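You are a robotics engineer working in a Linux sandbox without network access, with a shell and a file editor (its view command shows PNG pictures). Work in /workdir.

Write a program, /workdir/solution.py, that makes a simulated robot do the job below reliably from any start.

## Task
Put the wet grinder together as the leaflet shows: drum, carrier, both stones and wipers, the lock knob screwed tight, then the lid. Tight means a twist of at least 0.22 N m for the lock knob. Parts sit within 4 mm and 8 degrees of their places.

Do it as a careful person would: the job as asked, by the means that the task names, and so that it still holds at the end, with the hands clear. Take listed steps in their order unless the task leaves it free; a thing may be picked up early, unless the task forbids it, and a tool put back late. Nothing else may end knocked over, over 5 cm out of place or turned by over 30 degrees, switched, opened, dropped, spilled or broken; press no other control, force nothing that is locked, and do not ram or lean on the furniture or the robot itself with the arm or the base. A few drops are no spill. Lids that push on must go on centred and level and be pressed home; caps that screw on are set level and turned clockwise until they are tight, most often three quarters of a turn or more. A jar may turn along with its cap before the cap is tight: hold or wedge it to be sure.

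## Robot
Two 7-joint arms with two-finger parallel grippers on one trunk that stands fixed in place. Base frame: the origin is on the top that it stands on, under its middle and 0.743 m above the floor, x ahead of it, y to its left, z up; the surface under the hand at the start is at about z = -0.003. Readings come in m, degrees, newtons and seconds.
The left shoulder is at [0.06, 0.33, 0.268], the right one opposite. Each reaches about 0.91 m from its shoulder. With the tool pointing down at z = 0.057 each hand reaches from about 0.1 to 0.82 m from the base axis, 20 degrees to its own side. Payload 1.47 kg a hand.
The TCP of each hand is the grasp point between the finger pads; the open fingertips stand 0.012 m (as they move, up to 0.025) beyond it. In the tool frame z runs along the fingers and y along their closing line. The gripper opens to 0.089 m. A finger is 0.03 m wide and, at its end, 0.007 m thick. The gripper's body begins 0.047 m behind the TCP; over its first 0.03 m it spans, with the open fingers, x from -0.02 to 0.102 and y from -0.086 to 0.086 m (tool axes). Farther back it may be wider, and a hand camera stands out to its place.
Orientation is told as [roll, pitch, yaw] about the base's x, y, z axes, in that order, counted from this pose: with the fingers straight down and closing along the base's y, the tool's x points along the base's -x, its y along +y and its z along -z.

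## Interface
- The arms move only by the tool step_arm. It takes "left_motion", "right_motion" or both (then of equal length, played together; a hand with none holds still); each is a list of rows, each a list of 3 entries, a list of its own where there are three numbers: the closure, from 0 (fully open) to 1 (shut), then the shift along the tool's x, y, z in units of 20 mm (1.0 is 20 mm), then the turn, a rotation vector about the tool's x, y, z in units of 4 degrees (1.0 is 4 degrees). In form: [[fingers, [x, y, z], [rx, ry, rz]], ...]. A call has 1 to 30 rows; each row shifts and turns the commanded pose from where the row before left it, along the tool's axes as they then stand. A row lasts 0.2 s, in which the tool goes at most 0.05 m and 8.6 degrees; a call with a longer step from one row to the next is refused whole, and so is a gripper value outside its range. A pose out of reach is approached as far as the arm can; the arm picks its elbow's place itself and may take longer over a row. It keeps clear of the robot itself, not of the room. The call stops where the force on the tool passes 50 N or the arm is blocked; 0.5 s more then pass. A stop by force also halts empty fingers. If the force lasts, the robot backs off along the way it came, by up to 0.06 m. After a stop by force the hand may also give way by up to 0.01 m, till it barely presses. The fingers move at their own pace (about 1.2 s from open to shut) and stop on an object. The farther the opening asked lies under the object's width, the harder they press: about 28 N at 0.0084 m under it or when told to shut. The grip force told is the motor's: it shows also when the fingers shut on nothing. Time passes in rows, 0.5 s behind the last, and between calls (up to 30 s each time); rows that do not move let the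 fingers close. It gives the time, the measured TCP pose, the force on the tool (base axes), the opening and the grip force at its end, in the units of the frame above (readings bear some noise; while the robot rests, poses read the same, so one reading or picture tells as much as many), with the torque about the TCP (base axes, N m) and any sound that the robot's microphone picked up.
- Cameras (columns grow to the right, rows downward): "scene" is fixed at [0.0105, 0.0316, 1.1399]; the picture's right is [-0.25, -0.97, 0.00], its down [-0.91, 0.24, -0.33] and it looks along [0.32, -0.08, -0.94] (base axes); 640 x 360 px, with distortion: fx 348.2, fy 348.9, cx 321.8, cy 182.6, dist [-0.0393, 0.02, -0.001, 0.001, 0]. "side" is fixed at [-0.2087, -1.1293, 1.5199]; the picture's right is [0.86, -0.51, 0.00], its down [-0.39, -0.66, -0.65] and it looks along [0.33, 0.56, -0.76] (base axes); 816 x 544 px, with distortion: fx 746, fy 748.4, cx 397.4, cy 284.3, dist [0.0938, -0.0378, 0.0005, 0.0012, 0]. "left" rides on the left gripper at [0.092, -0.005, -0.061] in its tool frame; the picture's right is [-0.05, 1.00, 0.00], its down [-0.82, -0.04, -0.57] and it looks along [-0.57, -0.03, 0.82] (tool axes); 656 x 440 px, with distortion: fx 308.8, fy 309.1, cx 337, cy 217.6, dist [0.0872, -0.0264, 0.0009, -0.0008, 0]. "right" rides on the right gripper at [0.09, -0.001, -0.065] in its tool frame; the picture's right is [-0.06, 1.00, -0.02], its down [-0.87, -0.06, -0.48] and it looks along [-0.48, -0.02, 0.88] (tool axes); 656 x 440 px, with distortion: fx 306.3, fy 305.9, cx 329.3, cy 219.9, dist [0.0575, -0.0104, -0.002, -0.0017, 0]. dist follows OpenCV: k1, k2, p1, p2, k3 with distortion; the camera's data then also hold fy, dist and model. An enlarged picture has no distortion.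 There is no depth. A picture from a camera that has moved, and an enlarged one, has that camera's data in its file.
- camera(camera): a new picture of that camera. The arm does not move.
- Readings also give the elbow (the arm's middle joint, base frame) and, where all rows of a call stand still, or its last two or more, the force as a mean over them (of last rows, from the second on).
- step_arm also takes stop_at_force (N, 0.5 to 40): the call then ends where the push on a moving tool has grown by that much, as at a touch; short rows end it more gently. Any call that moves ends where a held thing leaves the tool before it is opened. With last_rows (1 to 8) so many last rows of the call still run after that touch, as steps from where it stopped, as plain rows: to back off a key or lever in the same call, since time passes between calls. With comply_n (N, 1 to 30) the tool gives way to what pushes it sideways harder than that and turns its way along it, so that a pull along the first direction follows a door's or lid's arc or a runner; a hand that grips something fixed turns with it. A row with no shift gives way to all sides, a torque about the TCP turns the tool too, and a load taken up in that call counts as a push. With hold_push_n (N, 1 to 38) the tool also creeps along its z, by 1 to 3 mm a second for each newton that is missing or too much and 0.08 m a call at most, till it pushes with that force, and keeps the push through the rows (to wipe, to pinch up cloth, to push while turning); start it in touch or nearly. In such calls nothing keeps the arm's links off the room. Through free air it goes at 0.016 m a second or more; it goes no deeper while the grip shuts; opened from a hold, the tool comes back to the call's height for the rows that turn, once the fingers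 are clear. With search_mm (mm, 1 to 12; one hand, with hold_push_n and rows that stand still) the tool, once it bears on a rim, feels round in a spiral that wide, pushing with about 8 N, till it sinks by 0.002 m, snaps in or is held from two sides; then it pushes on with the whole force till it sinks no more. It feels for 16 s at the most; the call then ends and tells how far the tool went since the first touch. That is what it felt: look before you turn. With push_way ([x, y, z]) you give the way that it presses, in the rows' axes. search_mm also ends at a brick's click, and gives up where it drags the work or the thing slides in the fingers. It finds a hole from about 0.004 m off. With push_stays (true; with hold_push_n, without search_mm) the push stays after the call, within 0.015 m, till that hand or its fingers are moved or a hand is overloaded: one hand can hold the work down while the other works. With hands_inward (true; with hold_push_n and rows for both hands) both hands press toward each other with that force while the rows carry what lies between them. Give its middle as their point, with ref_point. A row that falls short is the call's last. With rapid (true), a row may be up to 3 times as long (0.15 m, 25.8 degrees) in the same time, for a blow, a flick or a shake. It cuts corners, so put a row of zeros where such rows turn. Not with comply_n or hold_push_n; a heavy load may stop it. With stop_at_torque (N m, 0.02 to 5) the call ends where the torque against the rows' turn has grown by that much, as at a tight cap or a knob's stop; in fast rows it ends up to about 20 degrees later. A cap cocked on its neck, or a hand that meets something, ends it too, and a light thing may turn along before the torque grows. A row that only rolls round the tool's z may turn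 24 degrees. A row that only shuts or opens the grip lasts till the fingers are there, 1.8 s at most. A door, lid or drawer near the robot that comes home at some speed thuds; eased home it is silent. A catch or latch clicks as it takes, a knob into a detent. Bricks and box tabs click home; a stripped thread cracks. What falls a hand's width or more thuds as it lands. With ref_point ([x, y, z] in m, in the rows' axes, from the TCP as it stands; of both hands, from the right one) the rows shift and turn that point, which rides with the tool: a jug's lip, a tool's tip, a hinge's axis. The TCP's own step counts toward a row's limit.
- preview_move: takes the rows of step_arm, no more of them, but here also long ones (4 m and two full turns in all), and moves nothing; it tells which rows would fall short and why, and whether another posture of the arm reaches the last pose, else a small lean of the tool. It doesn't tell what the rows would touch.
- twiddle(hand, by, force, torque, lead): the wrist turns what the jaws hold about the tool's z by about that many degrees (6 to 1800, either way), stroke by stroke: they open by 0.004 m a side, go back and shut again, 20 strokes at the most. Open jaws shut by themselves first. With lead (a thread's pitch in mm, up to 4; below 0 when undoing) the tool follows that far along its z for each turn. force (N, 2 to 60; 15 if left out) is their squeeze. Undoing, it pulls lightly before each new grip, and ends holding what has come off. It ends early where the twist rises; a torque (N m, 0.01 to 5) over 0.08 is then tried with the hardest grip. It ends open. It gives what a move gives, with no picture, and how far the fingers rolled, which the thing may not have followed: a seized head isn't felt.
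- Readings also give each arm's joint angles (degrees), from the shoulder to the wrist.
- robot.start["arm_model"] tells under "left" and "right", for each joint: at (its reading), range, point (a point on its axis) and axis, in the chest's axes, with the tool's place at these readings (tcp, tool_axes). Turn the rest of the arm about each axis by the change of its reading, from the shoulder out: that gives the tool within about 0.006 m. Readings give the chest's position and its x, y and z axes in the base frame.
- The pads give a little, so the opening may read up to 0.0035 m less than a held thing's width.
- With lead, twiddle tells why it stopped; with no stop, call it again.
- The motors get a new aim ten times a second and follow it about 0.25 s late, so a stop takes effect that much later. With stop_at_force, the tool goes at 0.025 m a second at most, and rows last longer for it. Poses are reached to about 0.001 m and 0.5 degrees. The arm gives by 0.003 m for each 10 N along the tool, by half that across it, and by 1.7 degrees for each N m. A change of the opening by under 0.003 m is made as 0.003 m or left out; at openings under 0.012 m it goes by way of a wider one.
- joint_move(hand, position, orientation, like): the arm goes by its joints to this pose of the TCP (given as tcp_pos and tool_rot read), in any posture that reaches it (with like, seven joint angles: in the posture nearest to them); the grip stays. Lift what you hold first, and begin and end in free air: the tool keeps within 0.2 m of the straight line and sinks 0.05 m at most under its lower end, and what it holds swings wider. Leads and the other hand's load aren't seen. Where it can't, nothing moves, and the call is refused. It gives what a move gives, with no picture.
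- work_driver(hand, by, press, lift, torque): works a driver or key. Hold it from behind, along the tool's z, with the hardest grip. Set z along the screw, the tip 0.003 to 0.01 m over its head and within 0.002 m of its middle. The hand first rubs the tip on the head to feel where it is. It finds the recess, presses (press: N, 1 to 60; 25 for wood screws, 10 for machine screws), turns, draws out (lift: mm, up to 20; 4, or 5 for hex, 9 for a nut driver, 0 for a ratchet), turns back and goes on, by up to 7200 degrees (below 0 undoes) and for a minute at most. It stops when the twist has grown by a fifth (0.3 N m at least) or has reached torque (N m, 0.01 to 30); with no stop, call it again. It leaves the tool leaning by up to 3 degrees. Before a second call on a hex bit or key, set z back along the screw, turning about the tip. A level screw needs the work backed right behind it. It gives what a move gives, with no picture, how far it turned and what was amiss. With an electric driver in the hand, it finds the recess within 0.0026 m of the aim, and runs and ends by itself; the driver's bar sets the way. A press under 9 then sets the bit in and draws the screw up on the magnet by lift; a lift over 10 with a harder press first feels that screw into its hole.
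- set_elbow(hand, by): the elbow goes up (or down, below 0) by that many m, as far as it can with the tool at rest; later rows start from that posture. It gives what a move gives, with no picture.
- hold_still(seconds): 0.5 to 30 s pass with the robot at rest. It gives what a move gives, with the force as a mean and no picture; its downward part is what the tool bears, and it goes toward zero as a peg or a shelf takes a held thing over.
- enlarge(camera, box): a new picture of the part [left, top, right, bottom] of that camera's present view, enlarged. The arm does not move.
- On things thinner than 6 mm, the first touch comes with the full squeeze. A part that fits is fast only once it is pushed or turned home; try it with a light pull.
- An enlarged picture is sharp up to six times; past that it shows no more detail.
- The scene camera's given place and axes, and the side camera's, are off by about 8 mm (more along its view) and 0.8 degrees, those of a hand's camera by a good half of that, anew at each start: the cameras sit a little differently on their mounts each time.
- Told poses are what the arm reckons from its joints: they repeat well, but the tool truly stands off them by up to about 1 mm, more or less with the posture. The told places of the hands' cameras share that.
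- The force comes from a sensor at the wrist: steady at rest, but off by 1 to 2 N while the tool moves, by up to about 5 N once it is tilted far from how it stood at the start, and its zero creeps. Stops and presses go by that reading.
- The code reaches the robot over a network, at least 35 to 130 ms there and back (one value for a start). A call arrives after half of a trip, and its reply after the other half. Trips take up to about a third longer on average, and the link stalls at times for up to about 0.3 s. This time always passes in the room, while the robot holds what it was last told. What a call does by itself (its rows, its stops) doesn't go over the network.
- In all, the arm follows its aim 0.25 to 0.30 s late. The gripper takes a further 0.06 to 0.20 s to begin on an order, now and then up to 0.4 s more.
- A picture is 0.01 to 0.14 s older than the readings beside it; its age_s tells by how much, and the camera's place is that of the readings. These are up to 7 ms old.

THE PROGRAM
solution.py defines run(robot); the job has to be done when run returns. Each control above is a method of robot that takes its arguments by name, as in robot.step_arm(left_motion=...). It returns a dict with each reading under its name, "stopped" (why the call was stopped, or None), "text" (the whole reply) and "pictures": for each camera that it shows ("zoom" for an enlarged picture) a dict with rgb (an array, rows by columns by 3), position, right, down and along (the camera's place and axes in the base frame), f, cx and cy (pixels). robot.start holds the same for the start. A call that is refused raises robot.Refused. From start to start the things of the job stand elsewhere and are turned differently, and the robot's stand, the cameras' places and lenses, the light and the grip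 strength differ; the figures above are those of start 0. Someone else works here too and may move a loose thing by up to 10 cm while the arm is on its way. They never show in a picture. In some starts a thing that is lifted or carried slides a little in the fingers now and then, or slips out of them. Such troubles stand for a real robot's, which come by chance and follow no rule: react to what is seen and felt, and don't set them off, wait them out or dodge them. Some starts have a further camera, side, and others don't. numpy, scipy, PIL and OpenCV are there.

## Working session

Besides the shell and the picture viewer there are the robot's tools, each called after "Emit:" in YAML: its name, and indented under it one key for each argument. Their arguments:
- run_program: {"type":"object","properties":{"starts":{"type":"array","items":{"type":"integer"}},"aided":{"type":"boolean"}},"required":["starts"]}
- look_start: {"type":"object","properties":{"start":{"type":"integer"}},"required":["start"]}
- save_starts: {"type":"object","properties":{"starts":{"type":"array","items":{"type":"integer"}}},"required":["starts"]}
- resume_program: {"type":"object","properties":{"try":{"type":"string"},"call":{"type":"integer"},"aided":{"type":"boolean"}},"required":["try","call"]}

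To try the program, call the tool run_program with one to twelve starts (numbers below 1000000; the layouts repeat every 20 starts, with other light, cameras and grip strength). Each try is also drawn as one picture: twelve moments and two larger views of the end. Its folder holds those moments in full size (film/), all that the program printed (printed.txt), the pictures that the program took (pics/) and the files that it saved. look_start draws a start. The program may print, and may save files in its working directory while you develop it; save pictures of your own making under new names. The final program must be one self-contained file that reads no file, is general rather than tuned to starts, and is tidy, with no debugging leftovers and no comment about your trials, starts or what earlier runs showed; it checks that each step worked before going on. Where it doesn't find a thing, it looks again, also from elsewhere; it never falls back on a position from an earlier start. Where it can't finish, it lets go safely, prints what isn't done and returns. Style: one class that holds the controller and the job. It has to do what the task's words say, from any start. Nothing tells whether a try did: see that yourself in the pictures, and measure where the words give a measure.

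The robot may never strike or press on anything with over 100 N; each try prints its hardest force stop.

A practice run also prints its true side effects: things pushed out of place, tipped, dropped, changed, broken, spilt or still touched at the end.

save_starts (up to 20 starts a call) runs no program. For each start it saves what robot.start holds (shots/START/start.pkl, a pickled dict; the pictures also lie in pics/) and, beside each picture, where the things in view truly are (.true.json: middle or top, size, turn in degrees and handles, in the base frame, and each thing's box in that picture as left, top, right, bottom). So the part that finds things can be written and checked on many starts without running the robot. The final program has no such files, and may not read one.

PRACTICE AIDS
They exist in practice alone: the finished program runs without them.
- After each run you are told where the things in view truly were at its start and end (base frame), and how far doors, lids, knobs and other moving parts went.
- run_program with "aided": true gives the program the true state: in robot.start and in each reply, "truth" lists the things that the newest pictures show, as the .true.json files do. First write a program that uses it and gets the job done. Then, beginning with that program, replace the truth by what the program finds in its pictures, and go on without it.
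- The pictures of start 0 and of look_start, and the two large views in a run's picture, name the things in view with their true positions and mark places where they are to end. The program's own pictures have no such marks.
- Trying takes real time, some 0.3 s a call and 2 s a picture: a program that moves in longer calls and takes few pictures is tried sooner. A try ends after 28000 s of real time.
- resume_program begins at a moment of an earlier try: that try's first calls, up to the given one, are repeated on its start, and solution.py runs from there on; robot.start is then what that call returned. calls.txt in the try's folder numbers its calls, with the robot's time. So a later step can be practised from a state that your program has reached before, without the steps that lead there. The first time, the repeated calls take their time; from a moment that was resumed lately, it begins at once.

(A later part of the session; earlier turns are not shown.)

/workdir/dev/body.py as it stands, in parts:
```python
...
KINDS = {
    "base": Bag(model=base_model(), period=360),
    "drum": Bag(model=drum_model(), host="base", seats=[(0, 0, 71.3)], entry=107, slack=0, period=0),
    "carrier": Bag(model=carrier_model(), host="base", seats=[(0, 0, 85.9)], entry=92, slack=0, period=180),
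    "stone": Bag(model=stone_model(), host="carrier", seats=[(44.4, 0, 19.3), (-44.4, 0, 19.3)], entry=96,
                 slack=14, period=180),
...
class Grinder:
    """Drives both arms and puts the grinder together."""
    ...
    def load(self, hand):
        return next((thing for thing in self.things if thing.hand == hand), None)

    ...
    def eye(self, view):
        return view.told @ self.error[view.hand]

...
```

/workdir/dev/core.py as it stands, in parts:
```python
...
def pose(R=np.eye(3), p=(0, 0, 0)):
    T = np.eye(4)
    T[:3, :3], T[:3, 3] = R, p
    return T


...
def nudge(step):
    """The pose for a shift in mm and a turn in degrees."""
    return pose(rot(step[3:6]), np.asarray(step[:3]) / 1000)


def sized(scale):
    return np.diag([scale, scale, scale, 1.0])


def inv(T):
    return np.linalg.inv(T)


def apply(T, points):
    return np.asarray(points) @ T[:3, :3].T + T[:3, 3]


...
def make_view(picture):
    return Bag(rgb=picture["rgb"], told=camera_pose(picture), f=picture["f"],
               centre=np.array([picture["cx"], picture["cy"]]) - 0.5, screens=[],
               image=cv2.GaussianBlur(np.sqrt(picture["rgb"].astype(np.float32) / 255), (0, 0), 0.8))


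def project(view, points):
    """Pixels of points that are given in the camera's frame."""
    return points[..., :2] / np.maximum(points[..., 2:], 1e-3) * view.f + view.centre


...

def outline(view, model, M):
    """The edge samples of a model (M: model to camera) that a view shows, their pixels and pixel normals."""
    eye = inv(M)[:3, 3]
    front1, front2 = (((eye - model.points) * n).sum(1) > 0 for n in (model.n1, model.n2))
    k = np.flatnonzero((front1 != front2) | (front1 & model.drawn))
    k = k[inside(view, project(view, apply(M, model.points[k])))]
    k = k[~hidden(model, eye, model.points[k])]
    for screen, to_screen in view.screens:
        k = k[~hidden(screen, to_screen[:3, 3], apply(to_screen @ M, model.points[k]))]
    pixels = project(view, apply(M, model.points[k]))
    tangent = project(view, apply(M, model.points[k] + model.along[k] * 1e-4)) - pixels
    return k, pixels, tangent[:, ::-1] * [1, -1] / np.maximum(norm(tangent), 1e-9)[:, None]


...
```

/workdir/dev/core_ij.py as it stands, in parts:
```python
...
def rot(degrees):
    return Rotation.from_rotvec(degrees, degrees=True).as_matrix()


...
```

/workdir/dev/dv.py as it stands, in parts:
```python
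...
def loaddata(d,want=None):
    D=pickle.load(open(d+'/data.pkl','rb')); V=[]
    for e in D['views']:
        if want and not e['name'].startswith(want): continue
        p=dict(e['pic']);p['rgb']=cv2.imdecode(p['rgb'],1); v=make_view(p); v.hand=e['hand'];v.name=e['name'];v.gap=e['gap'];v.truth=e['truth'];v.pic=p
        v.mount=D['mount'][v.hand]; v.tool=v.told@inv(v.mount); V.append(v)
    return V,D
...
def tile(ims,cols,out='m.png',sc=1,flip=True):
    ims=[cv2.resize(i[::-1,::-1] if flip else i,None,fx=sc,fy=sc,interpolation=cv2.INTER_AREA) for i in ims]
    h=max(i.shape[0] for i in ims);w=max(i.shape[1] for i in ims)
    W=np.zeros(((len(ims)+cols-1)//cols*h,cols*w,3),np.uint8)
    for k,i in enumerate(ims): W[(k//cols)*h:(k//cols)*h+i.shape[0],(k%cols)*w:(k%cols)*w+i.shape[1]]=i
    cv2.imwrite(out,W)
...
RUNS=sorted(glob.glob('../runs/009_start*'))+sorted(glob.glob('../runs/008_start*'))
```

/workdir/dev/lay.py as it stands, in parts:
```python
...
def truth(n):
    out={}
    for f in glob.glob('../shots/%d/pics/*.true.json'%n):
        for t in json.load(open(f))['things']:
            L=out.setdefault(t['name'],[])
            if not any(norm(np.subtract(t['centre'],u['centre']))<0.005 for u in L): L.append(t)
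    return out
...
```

```bash
cd /workdir && cat dev/collect_tail.py dev/showdata.py dev/lay.py; ls shots/0 shots/0/pics runs/009_start40 runs/011_start3
```

```text
import pickle
np.set_printoptions(suppress=True)
DOWN=np.diag([-1.,1,-1])
def facing(yaw,lean=(0,0,0)): return rot(np.radians(lean))@rz(yaw)@DOWN
def swing_twist(R):
    z=-R[:,2]; ax=np.cross([0,0,1],z); n=np.linalg.norm(ax)
    lean=ax/n*np.arctan2(n,z[2]) if n>1e-9 else np.zeros(3)
    F=rot(-lean)@R@DOWN
    return np.degrees(lean),np.degrees(np.arctan2(F[1,0],F[0,0]))
class C:
    def __init__(s,robot):
        s.robot=robot;s.now=robot.start;s.grip={'left':0.,'right':0.};s.out=[]
        s.sh={h:np.array(robot.start['arm_model'][h]['point'][0][:2]) for h in s.grip}
        s.mount={h:inv(s.tool(h))@make_view(robot.start['pictures'][h]).told for h in s.grip}
    def tool(s,h): return pose(Rotation.from_euler('xyz',s.now[h+'_tool_rot'],degrees=True).as_matrix()@DOWN,s.now[h+'_tcp_pos'])
    def polar(s,h,T):
        d=T[:2,3]-s.sh[h]; az=np.degrees(np.arctan2(d[1],d[0])); lean,yaw=swing_twist(T[:3,:3])
        return np.r_[np.hypot(*d),az,T[2,3],(yaw-az)%360,(rz(-az)@lean)[:2]]
    def unpolar(s,h,c):
        return pose(facing(c[1]+c[3],rz(c[1])@[c[4],c[5],0]),np.r_[s.sh[h]+(rz(c[1])@[c[0],0,0])[:2],c[2]])
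    def here(s,h):
        c=s.polar(h,s.tool(h)); j=s.now[h+'_joint angles'][6]; w=180+(j if h=='left' else -j)
        c[3]+=360*np.round((w-c[3])/360); return c
    def rows(s,h,path):
        T=s.tool(h);rows=[]
        for Q in path:
            D=inv(T)@Q;T=Q
            rows.append([s.grip[h],list(D[:3,3]/0.02),list(Rotation.from_matrix(D[:3,:3]).as_rotvec(degrees=True)/4)])
        return rows
    def travel(s,h,T,zsafe=0.33):
        a=s.here(h);b=s.polar(h,T);top=max(zsafe,min(a[2],b[2]))
        up=a.copy();up[2]=max(a[2],top);dn=b.copy();dn[2]=max(b[2],top)
        path=[]
        for p,q in ((a,up),(up,dn),(dn,b)):
            fine=[s.unpolar(h,p+(q-p)*t) for t in np.linspace(0,1,11)]
            need=max(max(np.linalg.norm((inv(A)@B)[:3,3])/0.04,Rotation.from_matrix((inv(A)@B)[:3,:3]).magnitude()/np.radians(7.8)) for A,B in zip(fine,fine[1:]))*10
            if need<1e-3: continue
            n=int(np.ceil(need)); path+=[s.unpolar(h,p+(q-p)*t) for t in np.linspace(0,1,n+1)[1:]]
        rows=s.rows(h,path+[T]*3)
        for i in range(0,len(rows),30): s.now=s.robot.step_arm(**{h+'_motion':rows[i:i+30]})
        E=inv(T)@s.tool(h)
        if np.linalg.norm(E[:3,3])>0.003 or s.now['stopped']: print(h,np.round(b,2),'err',np.round(E[:3,3]*1000,1),round(np.degrees(Rotation.from_matrix(E[:3,:3]).magnitude()),2),s.now[h+'_joint angles'],s.now[h+'_elbow'][2],s.now['stopped'])
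    def viewpoint(s,h,P,rel,slant,dist,aim=5):
        M=s.mount[h]; ray=M[:3,:3]@[0,-np.sin(np.radians(aim)),np.cos(np.radians(aim))]
        own=np.degrees(np.arctan2(-ray[0],ray[2])); at=np.array(P,float)
        for _ in range(6):
            d=at[:2]-s.sh[h]; R=rz(np.degrees(np.arctan2(d[1],d[0]))+rel)@rot([0,np.radians(own-slant),0])@DOWN
            at=0.5*at+0.5*(P-R@(M[:3,3]+ray*dist))
        return pose(R,P-R@(M[:3,3]+ray*dist))
    def keep(s,name,h,pic):
        pic=dict(pic);pic['rgb']=cv2.imencode('.png',pic['rgb'])[1]
        s.out.append(dict(name=name,hand=h,pic=pic,tool=s.tool(h),gap=s.now[h+'_finger_gap'],truth=s.now.get('truth')))
    def snap(s,h,name):
        s.now={**s.now,**s.robot.camera(camera=h)}; s.keep(name,h,s.now['pictures'][h])
    def zoom(s,h,name,P):
        pic=s.robot.start['pictures'][h]; v=make_view(pic); v.T=s.tool(h)@s.mount[h]
        uv=project(v,P);H,W=pic['rgb'].shape[:2]
        lo,hi=uv.min(0),uv.max(0);half=max((hi-lo)[0]/2,(hi-lo)[1]/2*W/H,W/12)*np.array([1,H/W]);half=np.minimum(half,[W/2,H/2])
        c=np.clip((lo+hi)/2,half,[W,H]-half)
        s.now={**s.now,**s.robot.enlarge(camera=h,box=[int(x) for x in np.r_[c-half,c+half]])}; s.keep(name,h,s.now['pictures']['zoom'])
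def run(robot):
    c=C(robot); truth={}
    def note():
        for t in c.now.get('truth',[]):
            L=truth.setdefault(t['name'],[])
            if not any(np.linalg.norm(np.subtract(t['centre'],u['centre']))<0.01 for u in L): L.append(t)
    note()
    park={h:c.unpolar(h,[0.3,g*25,0.42,180-g*90,0,0]) for h,g in (('left',1),('right',-1))}
    for h in c.grip: c.travel(h,park[h],0.4)
    for h,g in (('left',1),('right',-1)):
        for i,(P,rel) in enumerate((([0.36,0.36*g,0],180-g*90),([0.36,0.12*g,0],180-g*130))):
            c.travel(h,c.viewpoint(h,np.array(P),rel,8,0.56,0),0.4); c.snap(h,'over%d'%i); note()
            for sd in (1,-1):
                c.zoom(h,'finger%d%+d'%(i,sd),apply(c.tool(h),box(-20,20,sd*38,sd*60,-22,20)/1000))
        t=truth['wet grinder base'][0]; s=t['size'][1]/0.312
        S=np.r_[(np.array(t['centre'])+rz(t['yaw'])@[0,-0.0557*s,0])[:2],t['foot_top_z'][0]]
        for i,(rel,sl,ds) in enumerate(((145,52,0.24),(80,10,0.4),(10,12,0.21),(-70,35,0.4),(-130,48,0.24))):
            c.travel(h,c.viewpoint(h,S+[0,0,0.13*s],180-g*rel,sl,ds))
            P=lathe([(72,65),(20,185)],12)
            if ds>0.3: P=np.vstack([P,box(-75,75,110,205,100,125)@rz(t['yaw']).T])
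            c.zoom(h,'base%d'%i,S+P/1000*s)
        names=['grinder drum','roller stone','batter wiper'] if g>0 else ['grinder lid','roller carrier','lock knob']
        for nm in names:
            for k,t in enumerate(truth.get(nm,[])):
                P=np.array(t['centre']); r=np.hypot(*(P[:2]-c.sh[h]))
                for i,(rel,sl) in enumerate(((180,30),(180-g*70,15)) if r<0.3 else ((180-g*140,30),(180-g*60,10))):
                    c.travel(h,c.viewpoint(h,P,rel,sl,0.3+0.03*(nm=='grinder drum')),0.25)
                    sz=np.array(t['size'])/2*1000
                    c.zoom(h,'%s %d %d'%(nm,k,i),P+lathe([(max(sz[:2])+15,-sz[2]),(max(sz[:2])+15,sz[2])],12)/1000)
        c.travel(h,park[h])
    pickle.dump(dict(views=c.out,truth=truth,mount=c.mount),open('data.pkl','wb'))
import sys
from shape import *
def loaddata(d):
    D=pickle.load(open(d+'/data.pkl','rb')); V=[]
    for e in D['views']:
        p=dict(e['pic']);p['rgb']=cv2.imdecode(p['rgb'],1); v=make_view(p,e['hand']); v.name=e['name'];v.T0=v.told.copy();v.gap=e['gap'];v.truth=e['truth']
        v.tool=v.told@inv(D['mount'][v.hand]); V.append(v)
    return V,D
if __name__=='__main__':
    V,D=loaddata(sys.argv[1])
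    tile([v.rgb[...,::-1] for v in V],8,'m.png',0.35)
from dv import *
import json
def truth(n):
    out={}
    for f in glob.glob('../shots/%d/pics/*.true.json'%n):
        for t in json.load(open(f))['things']:
            L=out.setdefault(t['name'],[])
            if not any(norm(np.subtract(t['centre'],u['centre']))<0.005 for u in L): L.append(t)
    return out
if __name__=='__main__':
  sh=np.array([[.06,.33],[.06,-.33]])
  for n in range(20):
    T=truth(n); t=T['wet grinder base'][0]; s=t['size'][1]/.312; S=(np.array(t['centre'])+rot([0,0,t['yaw']])@[0,-0.0569*s,0])[:2]
    f=lambda p:'%2d/%2d'%tuple(np.round(norm(sh-p[:2])*100))
    print(n,'s%.2f'%s,'yaw%4d'%t['yaw'],'shaft',f(S),*[k.split()[-1][:4]+' '+' '.join(f(np.array(u['centre'])) for u in T.get(k,[])) for k in ('grinder drum','roller stone','batter wiper','roller carrier','lock knob','grinder lid')])
runs/009_start40:
calls.txt
data.pkl
film
film.png
pics
printed.txt
solution.py

runs/011_start3:
calls.txt
film
film.png
log.txt
pics
printed.txt
solution.py
v00_pick_drum.jpg
v01_hold_drum.jpg
v02_placed_drum.jpg
v03_pick_carrier.jpg
v04_hold_carrier.jpg
v05_placed_carrier.jpg
v06_pick_stone.jpg
v07_hold_stone.jpg
v08_placed_stone.jpg
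v09_pick_stone.jpg
v10_hold_stone.jpg
v11_placed_stone.jpg
v12_pick_wiper.jpg

shots/0:
pics
start.pkl

shots/0/pics:
000_left.json
000_left.png
000_left.true.json
000_right.json
000_right.png
000_right.true.json
000_scene.json
000_scene.png
000_scene.true.json
000_side.json
000_side.png
000_side.true.json
```

View /workdir/start0/pics/000_scene.png

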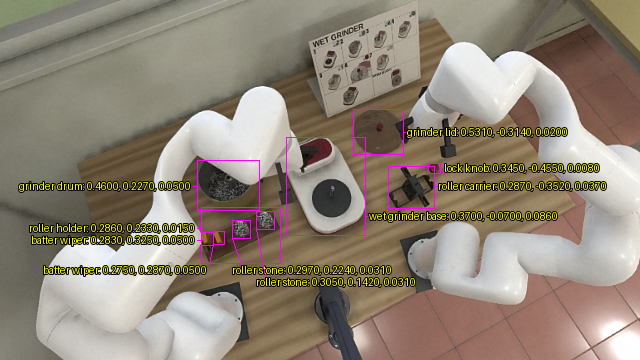

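View /workdir/start0/pics/000_side.png

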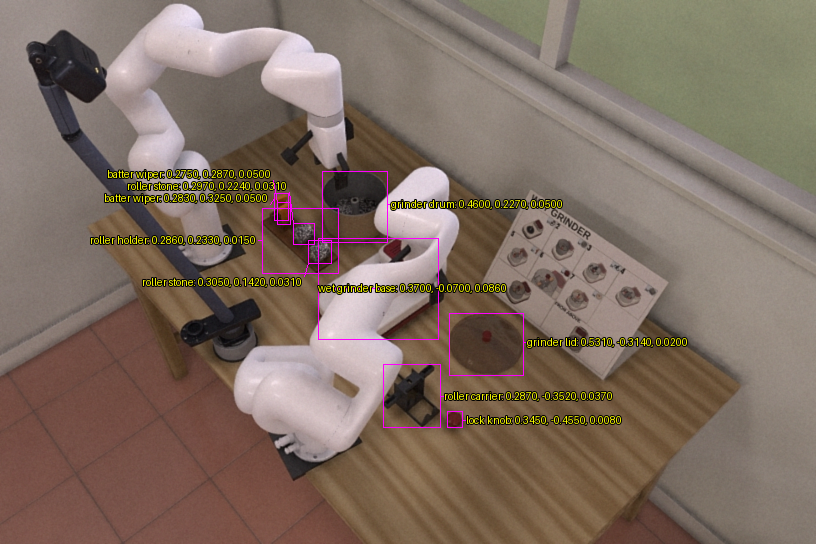

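```bash
cd /workdir/dev && cat > t2.py <<'E'
from dv import *
ims=[]
for r in RUNS[:6]:
    V,D=loaddata(r,('over',))
    ims+=[v.rgb[...,::-1] for v in V]
tile(ims,4,'m.png',0.75)
E
python t2.py && echo ok
```

```text
ok
```

View /workdir/dev/m.png

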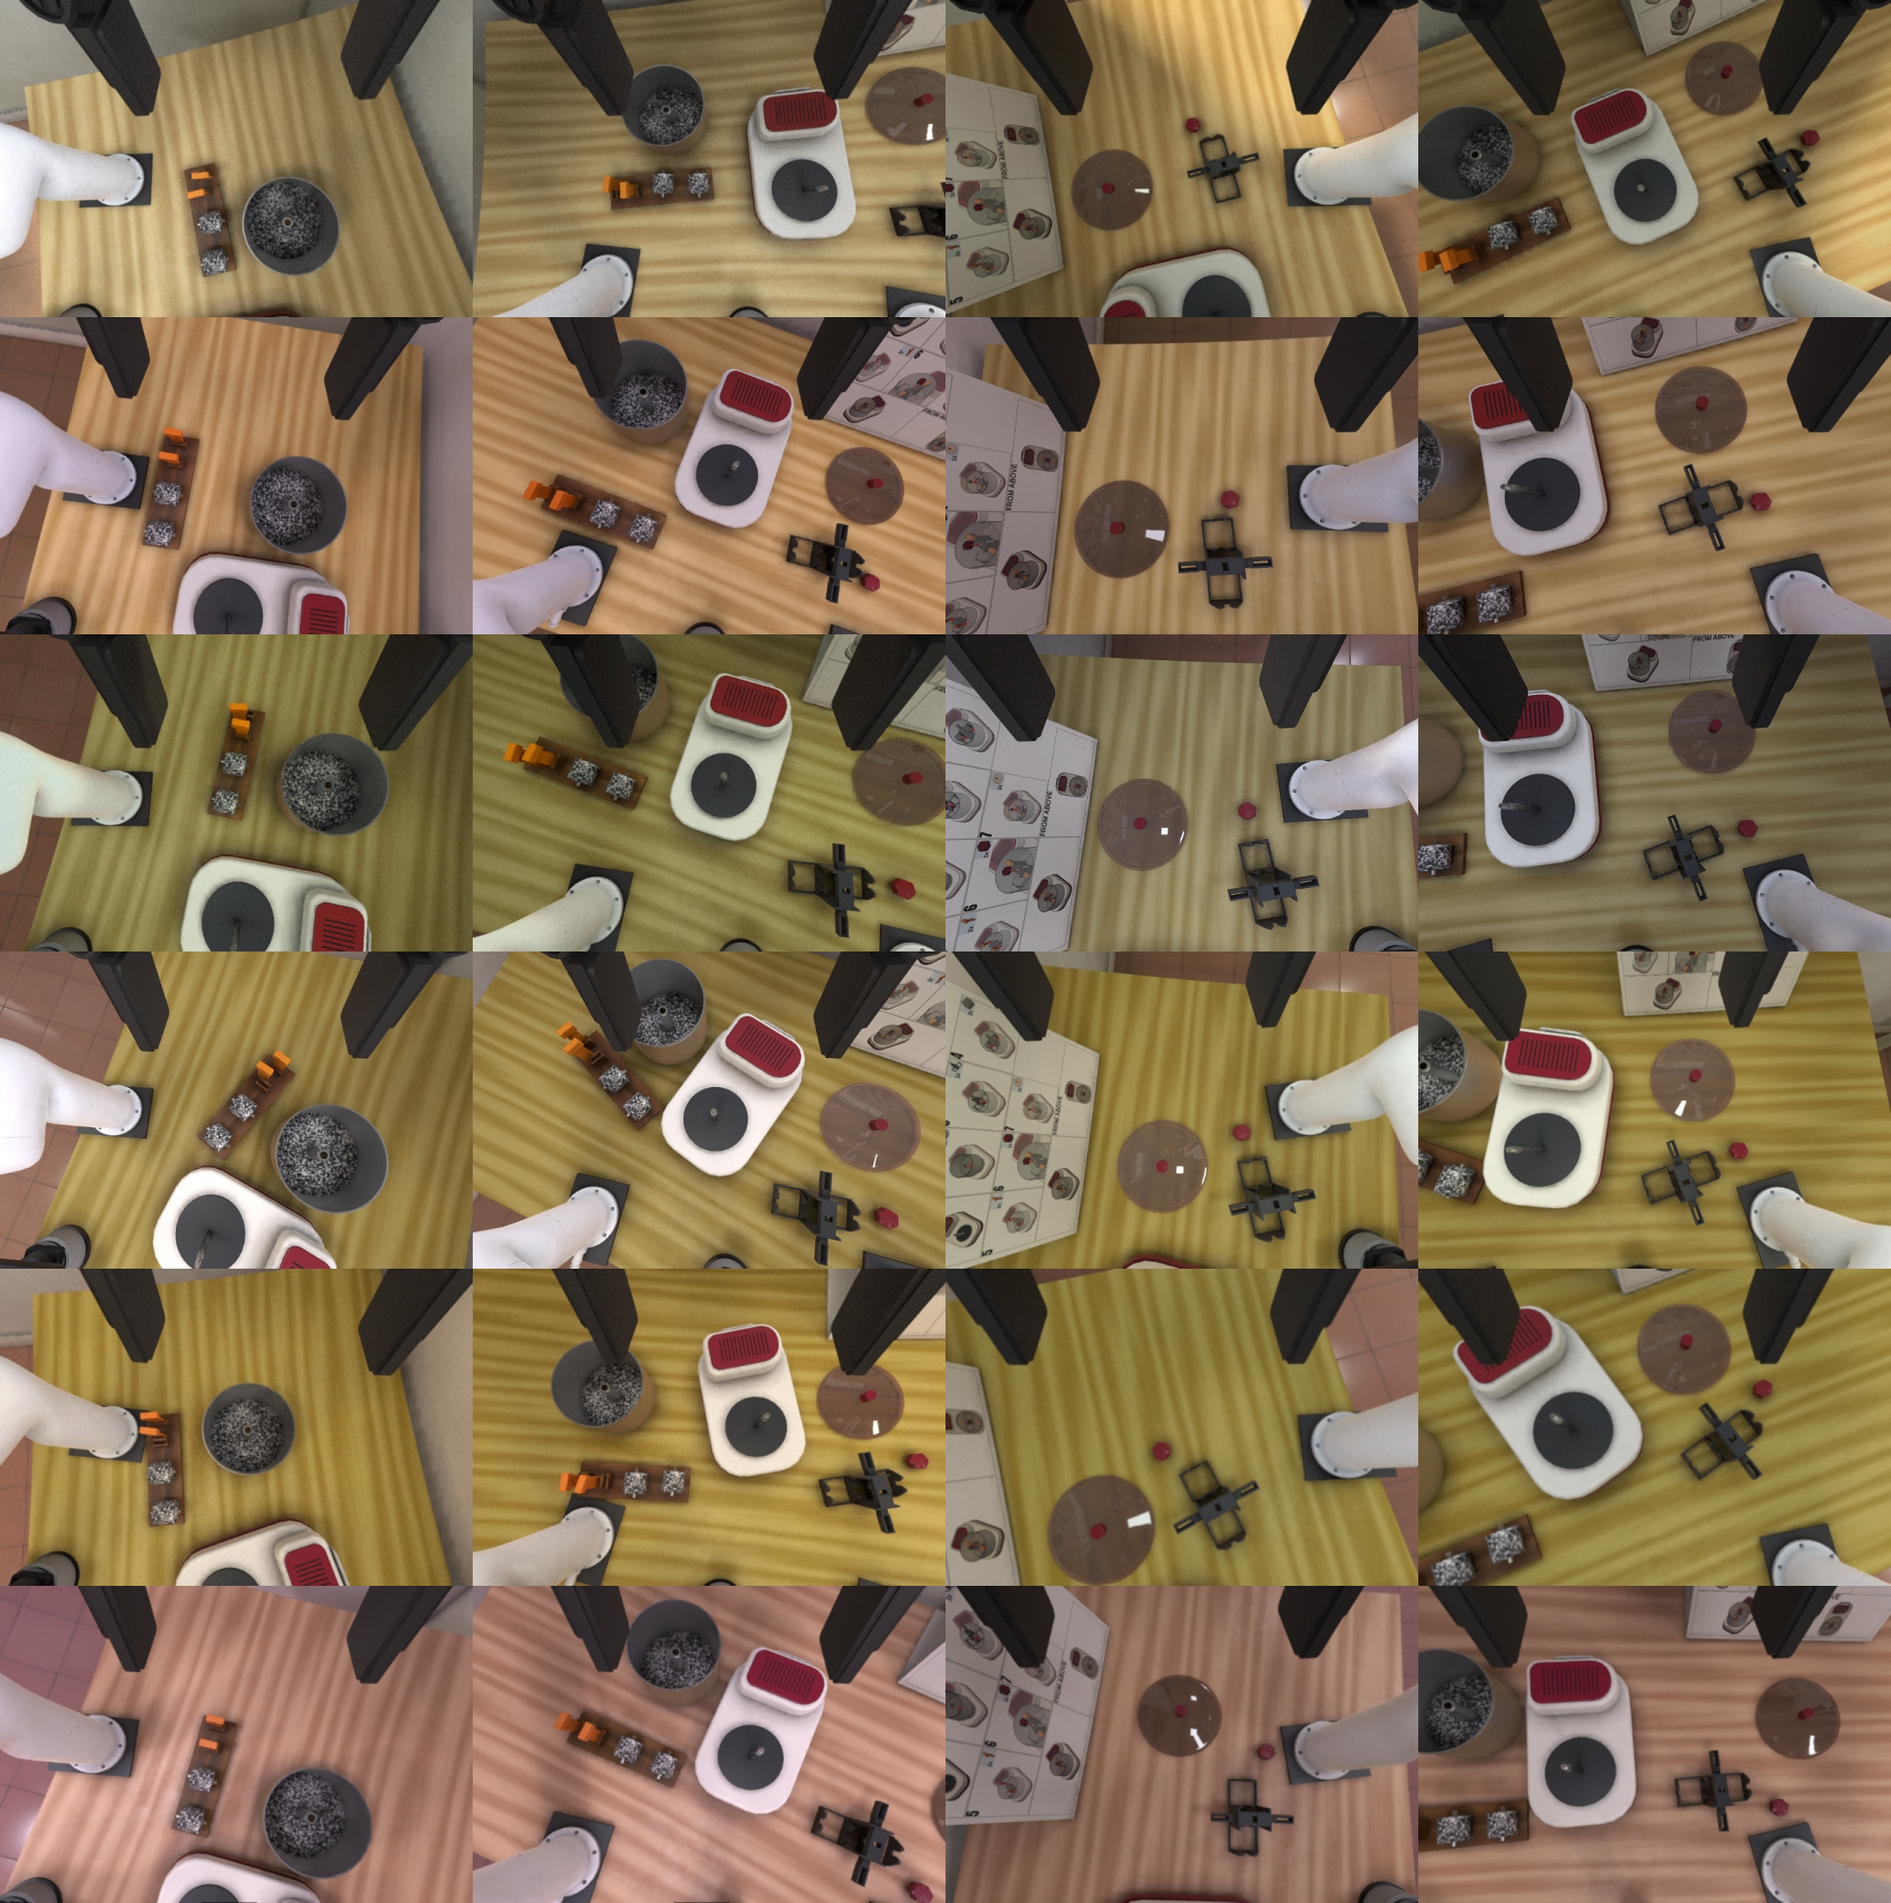

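```bash
cd /workdir/dev && cp body.py body_v1.py && cp core.py core_v1.py && cp shapes.py shapes_v1.py
python - <<'E'
from dv import *
V,D=loaddata(RUNS[0]); print([(v.name,v.hand[0]) for v in V if 'finger' not in v.name])
for k,L in D['truth'].items(): print(k,L[0])
c=pickle.load(open('cal.pkl','rb')); k=list(c)[0]; print(k,c[k])
print({a:(b if a!='rgb' else b.shape) for a,b in V[0].pic.items()})
E
```

```text
[('over0', 'l'), ('over1', 'l'), ('base0', 'l'), ('base1', 'l'), ('base2', 'l'), ('base3', 'l'), ('base4', 'l'), ('grinder drum 0 0', 'l'), ('grinder drum 0 1', 'l'), ('roller stone 0 0', 'l'), ('roller stone 0 1', 'l'), ('roller stone 1 0', 'l'), ('roller stone 1 1', 'l'), ('batter wiper 0 0', 'l'), ('batter wiper 0 1', 'l'), ('batter wiper 1 0', 'l'), ('batter wiper 1 1', 'l'), ('over0', 'r'), ('over1', 'r'), ('base0', 'r'), ('base1', 'r'), ('base2', 'r'), ('base3', 'r'), ('base4', 'r'), ('grinder lid 0 0', 'r'), ('grinder lid 0 1', 'r'), ('roller carrier 0 0', 'r'), ('roller carrier 0 1', 'r'), ('lock knob 0 0', 'r'), ('lock knob 0 1', 'r')]
wet grinder base {'name': 'wet grinder base', 'centre': [0.37, -0.07, 0.086], 'size': [0.198, 0.312, 0.178], 'yaw': -80.0, 'tilt': 0, 'foot_top_z': [-0.003, 0.175]}
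grinder drum {'name': 'grinder drum', 'centre': [0.46, 0.227, 0.05], 'size': [0.179, 0.179, 0.106], 'yaw': -60.0, 'tilt': 0, 'foot_top_z': [-0.003, 0.103]}
roller carrier {'name': 'roller carrier', 'centre': [0.287, -0.352, 0.037], 'size': [0.146, 0.149, 0.08], 'yaw': -77.0, 'tilt': 0, 'foot_top_z': [-0.003, 0.077]}
roller stone {'name': 'roller stone', 'centre': [0.297, 0.224, 0.031], 'size': [0.061, 0.046, 0.046], 'yaw': -173.0, 'tilt': 3, 'foot_top_z': [0.007, 0.056]}
batter wiper {'name': 'batter wiper', 'centre': [0.283, 0.325, 0.05], 'size': [0.013, 0.033, 0.083], 'yaw': 93.0, 'tilt': 0, 'foot_top_z': [0.008, 0.091]}
grinder lid {'name': 'grinder lid', 'centre': [0.531, -0.314, 0.02], 'size': [0.181, 0.181, 0.046], 'yaw': -95.0, 'tilt': 0, 'foot_top_z': [-0.003, 0.043]}
lock knob {'name': 'lock knob', 'centre': [0.345, -0.455, 0.008], 'size': [0.034, 0.03, 0.022], 'yaw': -54.0, 'tilt': 0, 'foot_top_z': [-0.003, 0.019]}
wet grinder leaflet {'name': 'wet grinder leaflet', 'centre': [0.76, -0.327, 0.122], 'size': [0.397, 0.182, 0.251], 'yaw': -79.0, 'tilt': 0, 'foot_top_z': [-0.003, 0.248]}
roller holder {'name': 'roller holder', 'centre': [0.286, 0.233, 0.015], 'size': [0.25, 0.078, 0.037], 'yaw': -78.0, 'tilt': 0, 'foot_top_z': [-0.003, 0.034]}
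../runs/009_start40 ({'left': array([-2.92, -0.96, -3.35, -0.4 , -0.14,  0.12]), 'right': array([-5.27,  5.47, -1.19,  0.04,  0.11,  0.07])}, array([[ 0.18,  0.98,  0.  ,  0.31],
       [-0.98,  0.18,  0.  , -0.08],
       [ 0.  ,  0.  ,  1.  , -0.  ],
       [ 0.  ,  0.  ,  0.  ,  1.  ]]), np.float64(0.9983681996756766))
{'position': array([0.4 , 0.28, 0.55]), 'right': array([-1.  ,  0.02,  0.08]), 'down': array([0.03, 0.99, 0.14]), 'along': array([-0.07,  0.14, -0.99]), 'f': 317.0, 'cx': 324.8, 'cy': 215.4, 'fy': 315.8, 'dist': array([ 0.1 , -0.01, -0.  , -0.  ,  0.  ]), 'model': 'radial', 'age_s': 0.032, 'rgb': (440, 656, 3)}
```

```bash
cd /workdir/dev && cat > t3.py <<'E'
from lay import *
for n in range(20):
    T=truth(n); t=T['wet grinder base'][0]; s=t['size'][1]/.312; R=rot([0,0,t['yaw']]); S=np.array(t['centre'])+R@[0,-0.0569*s,0]
    print(n,'s%.2f'%s,*['%s %s'%(k.split()[-1][:4],np.round((R.T@(np.array(u['centre'])-S))[:2]*100).astype(int)) for k in ('grinder drum','grinder lid','roller carrier','lock knob','roller holder','wet grinder leaflet') for u in T.get(k,[])], [ (u['size'],u['yaw']-t['yaw']) for u in T.get('wet grinder leaflet',[])], set(T)-{'grinder drum','grinder lid','roller carrier','lock knob','roller holder','wet grinder leaflet','roller stone','batter wiper','wet grinder base'})
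E
python t3.py
```

```text
0 s1.00 drum [-28  20] lid [27 17] carr [26 -7] knob [37 -3] hold [-31   3] [] set()
1 s1.09 drum [-24  11] lid [34 11] carr [29 -9] knob [ 41 -11] hold [-23 -17] leaf [37 35] [([0.447, 0.205, 0.282], 1.0)] set()
2 s1.05 drum [-22  24] lid [40 10] carr [ 22 -10] knob [ 36 -15] hold [-30   4] [] set()
3 s1.08 drum [-28  13] lid [37 14] carr [ 27 -12] knob [41 -8] hold [-32  -6] leaf [33 36] [([0.434, 0.199, 0.274], -1.0)] set()
4 s1.11 drum [-24  13] lid [29 19] carr [28 -3] knob [40  4] hold [-27  -6] [] set()
5 s1.04 drum [-31  14] lid [26  3] carr [ 20 -17] knob [ 33 -13] hold [-29  -7] leaf [45 24] [([0.415, 0.19, 0.262], -13.0)] set()
6 s1.02 drum [-22  13] lid [46  8] carr [25 -6] knob [ 39 -10] hold [-25  -8] [] set()
7 s1.12 drum [-26   6] lid [29 23] carr [24  4] knob [42  4] hold [-29 -19] [] set()
8 s1.10 drum [-27  14] lid [33  5] carr [ 27 -15] knob [ 40 -11] hold [-34 -13] [] set()
9 s1.13 drum [-28  14] lid [29 24] carr [26  3] knob [41  8] hold [-27 -12] [] set()
10 s1.03 drum [-33  -1] lid [19 23] carr [28  6] knob [44 11] [] set()
11 s1.08 drum [-27  17] lid [37  6] carr [ 23 -10] knob [ 34 -18] hold [-29   2] leaf [41 29] [([0.431, 0.198, 0.272], -13.0)] set()
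12 s1.16 drum [-28  14] lid [35 11] carr [ 27 -10] knob [42 -5] leaf [35 35] [([0.422, 0.193, 0.266], -3.0)] set()
13 s1.11 drum [-28   8] lid [29 27] carr [26  8] knob [42  1] hold [-25 -14] [] set()
14 s1.01 drum [-27  19] lid [28  9] carr [ 24 -12] knob [43  0] hold [-30   1] leaf [33 34] [([0.443, 0.203, 0.28], -1.0)] set()
15 s1.03 drum [-32  -2] lid [30 26] carr [28  4] knob [39  7] hold [-24 -21] [] set()
16 s1.02 drum [-23  20] lid [30 10] carr [24 -8] knob [39 -8] hold [-30 -11] leaf [25 34] [([0.396, 0.182, 0.25], 0.0)] set()
17 s1.11 drum [-27   5] lid [29 14] carr [ 31 -10] knob [ 43 -11] hold [-28 -17] leaf [32 37] [([0.412, 0.189, 0.26], 11.0)] set()
18 s1.11 drum [-22  18] lid [35 20] carr [26  0] knob [37 -9] hold [-31  -7] leaf [32 42] [([0.411, 0.189, 0.26], 0.0)] set()
19 s1.00 drum [-22   9] lid [37  3] carr [ 25 -19] knob [ 35 -16] hold [-18 -21] [] set()
```

```bash
cd /workdir/dev && cat > det.py <<'E'
from dv import *
from shapes import *
E
python - <<'E'
s=open('core.py').read()
s=s.replace('''def outline(view, model, M):''','''def shrunk(view, factor):
    """A view at a lower resolution."""
    rgb = cv2.resize(view.rgb, None, fx=factor, fy=factor, interpolation=cv2.INTER_AREA)
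    return Bag(**{**vars(view), "rgb": rgb, "f": view.f * factor, "centre": (view.centre + 0.5) * factor - 0.5})


def blur(image, sigma):
    return cv2.GaussianBlur(image, (0, 0), sigma)


def tint_map(rgb, weights):
    """A weighted sum of red less green, green less blue, brightness and speckle."""
    red, green, blue = np.log(rgb.astype(np.float32) + 4).transpose(2, 0, 1)
    speckle = cv2.medianBlur(np.abs(blur(green, 0.6) - blur(green, 1.8)), 5)
    return np.dstack([red - green, green - blue, green, speckle]) @ np.float32(weights)


def silhouette(view, solids, M, size):
    """The pixels that convex solids (M: solids to camera) cover in a picture of a size."""
    mask = np.zeros(size, np.uint8)
    for solid in solids:
        points = apply(M, solid)
        if points[:, 2].min() > 0.01:
            cv2.fillConvexPoly(mask, cv2.convexHull(np.int32(project(view, points) * 8)), 255, cv2.LINE_AA, 3)
    return mask.astype(np.float32) / 255


def outline(view, model, M):''')
open('core.py','w').write(s)
E
cat > off.py <<'E'
# offline harness: builds the module from the dev files and gives a Grinder without a robot
import pickle,glob,sys,time
src=''.join(open('/workdir/dev/'+f).read() for f in ('core.py','shapes.py','body.py'))
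exec(compile(src,'sol','exec'))
np.set_printoptions(suppress=True,linewidth=180,precision=2)
def note(*a): pass
def show(*a): pass
RUNS=sorted(glob.glob('../runs/009_start*'))+sorted(glob.glob('../runs/008_start*'))
CAL=pickle.load(open('cal.pkl','rb'))
NAMES={'base':'wet grinder base','drum':'grinder drum','lid':'grinder lid','carrier':'roller carrier','knob':'lock knob','stone':'roller stone','wiper':'batter wiper','holder':'roller holder'}
def load(run):
    D=pickle.load(open(run+'/data.pkl','rb')); V=[]
    for e in D['views']:
        if e['name'].startswith('finger'): continue
        p=dict(e['pic']);p['rgb']=cv2.imdecode(p['rgb'],1)
        if 'dist' in p and np.any(p['dist']):
            K=np.array([[p['f'],0,p['cx']-.5],[0,p['fy'],p['cy']-.5],[0,0,1]]);K2=K.copy();K2[1,1]=p['f']
            mx,my=cv2.initUndistortRectifyMap(K,np.array(p['dist']),None,K2,p['rgb'].shape[1::-1],cv2.CV_32F)
            p['rgb']=cv2.remap(p['rgb'],mx,my,cv2.INTER_LINEAR,borderMode=cv2.BORDER_REPLICATE)
        v=make_view(p); v.hand=e['hand'];v.name=e['name'];v.gap=e['gap']*1000; v.tool=v.told@inv(D['mount'][v.hand]); V.append(v)
    g=Grinder.__new__(Grinder); g.mount=D['mount']; he,B,s=CAL[run]
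    g.error={h:nudge(he[h]) for h in he}; g.scale=s; g.table=B[2,3]; g.things=[]
    g.shoulder={'left':np.array([.06,.33,.268]),'right':np.array([.06,-.33,.268])}
    T={}
    for kind,name in NAMES.items():
        T[kind]=[pose(rot([0,0,t['yaw']]),[*t['centre'][:2],{'stone':t['centre'][2],'wiper':t['foot_top_z'][1]}.get(kind,g.table)]) for t in D['truth'].get(name,[])]
    T['base']=[B]
    return g,V,T
def draw(g,v,items):
    im=(255*(v.rgb/255.)**0.7).astype(np.uint8)[...,::-1].copy()
    for kind,T in items:
        for p in outline(v,KINDS[kind].model,inv(g.eye(v))@T@sized(g.scale))[1]: cv2.circle(im,(int(p[0]*16),int(p[1]*16)),10,(0,255,0),-1,cv2.LINE_AA,4)
    return im
def tile(ims,cols,out='m.png',sc=1,flip=True):
    ims=[cv2.resize(i[::-1,::-1] if flip else i,None,fx=sc,fy=sc,interpolation=cv2.INTER_AREA) for i in ims]
    h=max(i.shape[0] for i in ims);w=max(i.shape[1] for i in ims)
    W=np.zeros(((len(ims)+cols-1)//cols*h,cols*w,3),np.uint8)
    for k,i in enumerate(ims): W[(k//cols)*h:(k//cols)*h+i.shape[0],(k%cols)*w:(k%cols)*w+i.shape[1]]=i if i.ndim==3 else i[...,None]
    cv2.imwrite(out,W)
E
cat > t4.py <<'E'
from off import *
W={'base':(1,-1,-.7,0),'grey':(-1,-1,-1,0),'stone':(-.5,-.5,0,8),'wiper':(1,.3,.5,0),'red':(1,-1,0,0)}
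ims=[]
for r in (RUNS[1],RUNS[2],RUNS[5],RUNS[8]):
    g,V,T=load(r); v=[v for v in V if v.name=='over1'][0]
    for k,w in W.items():
        t=tint_map(v.rgb,w); ims.append(np.clip(100+(t-np.median(t))*110,0,255).astype(np.uint8))
tile(ims,5,sc=0.6)
E
python t4.py && echo ok
```

```text
ok
```

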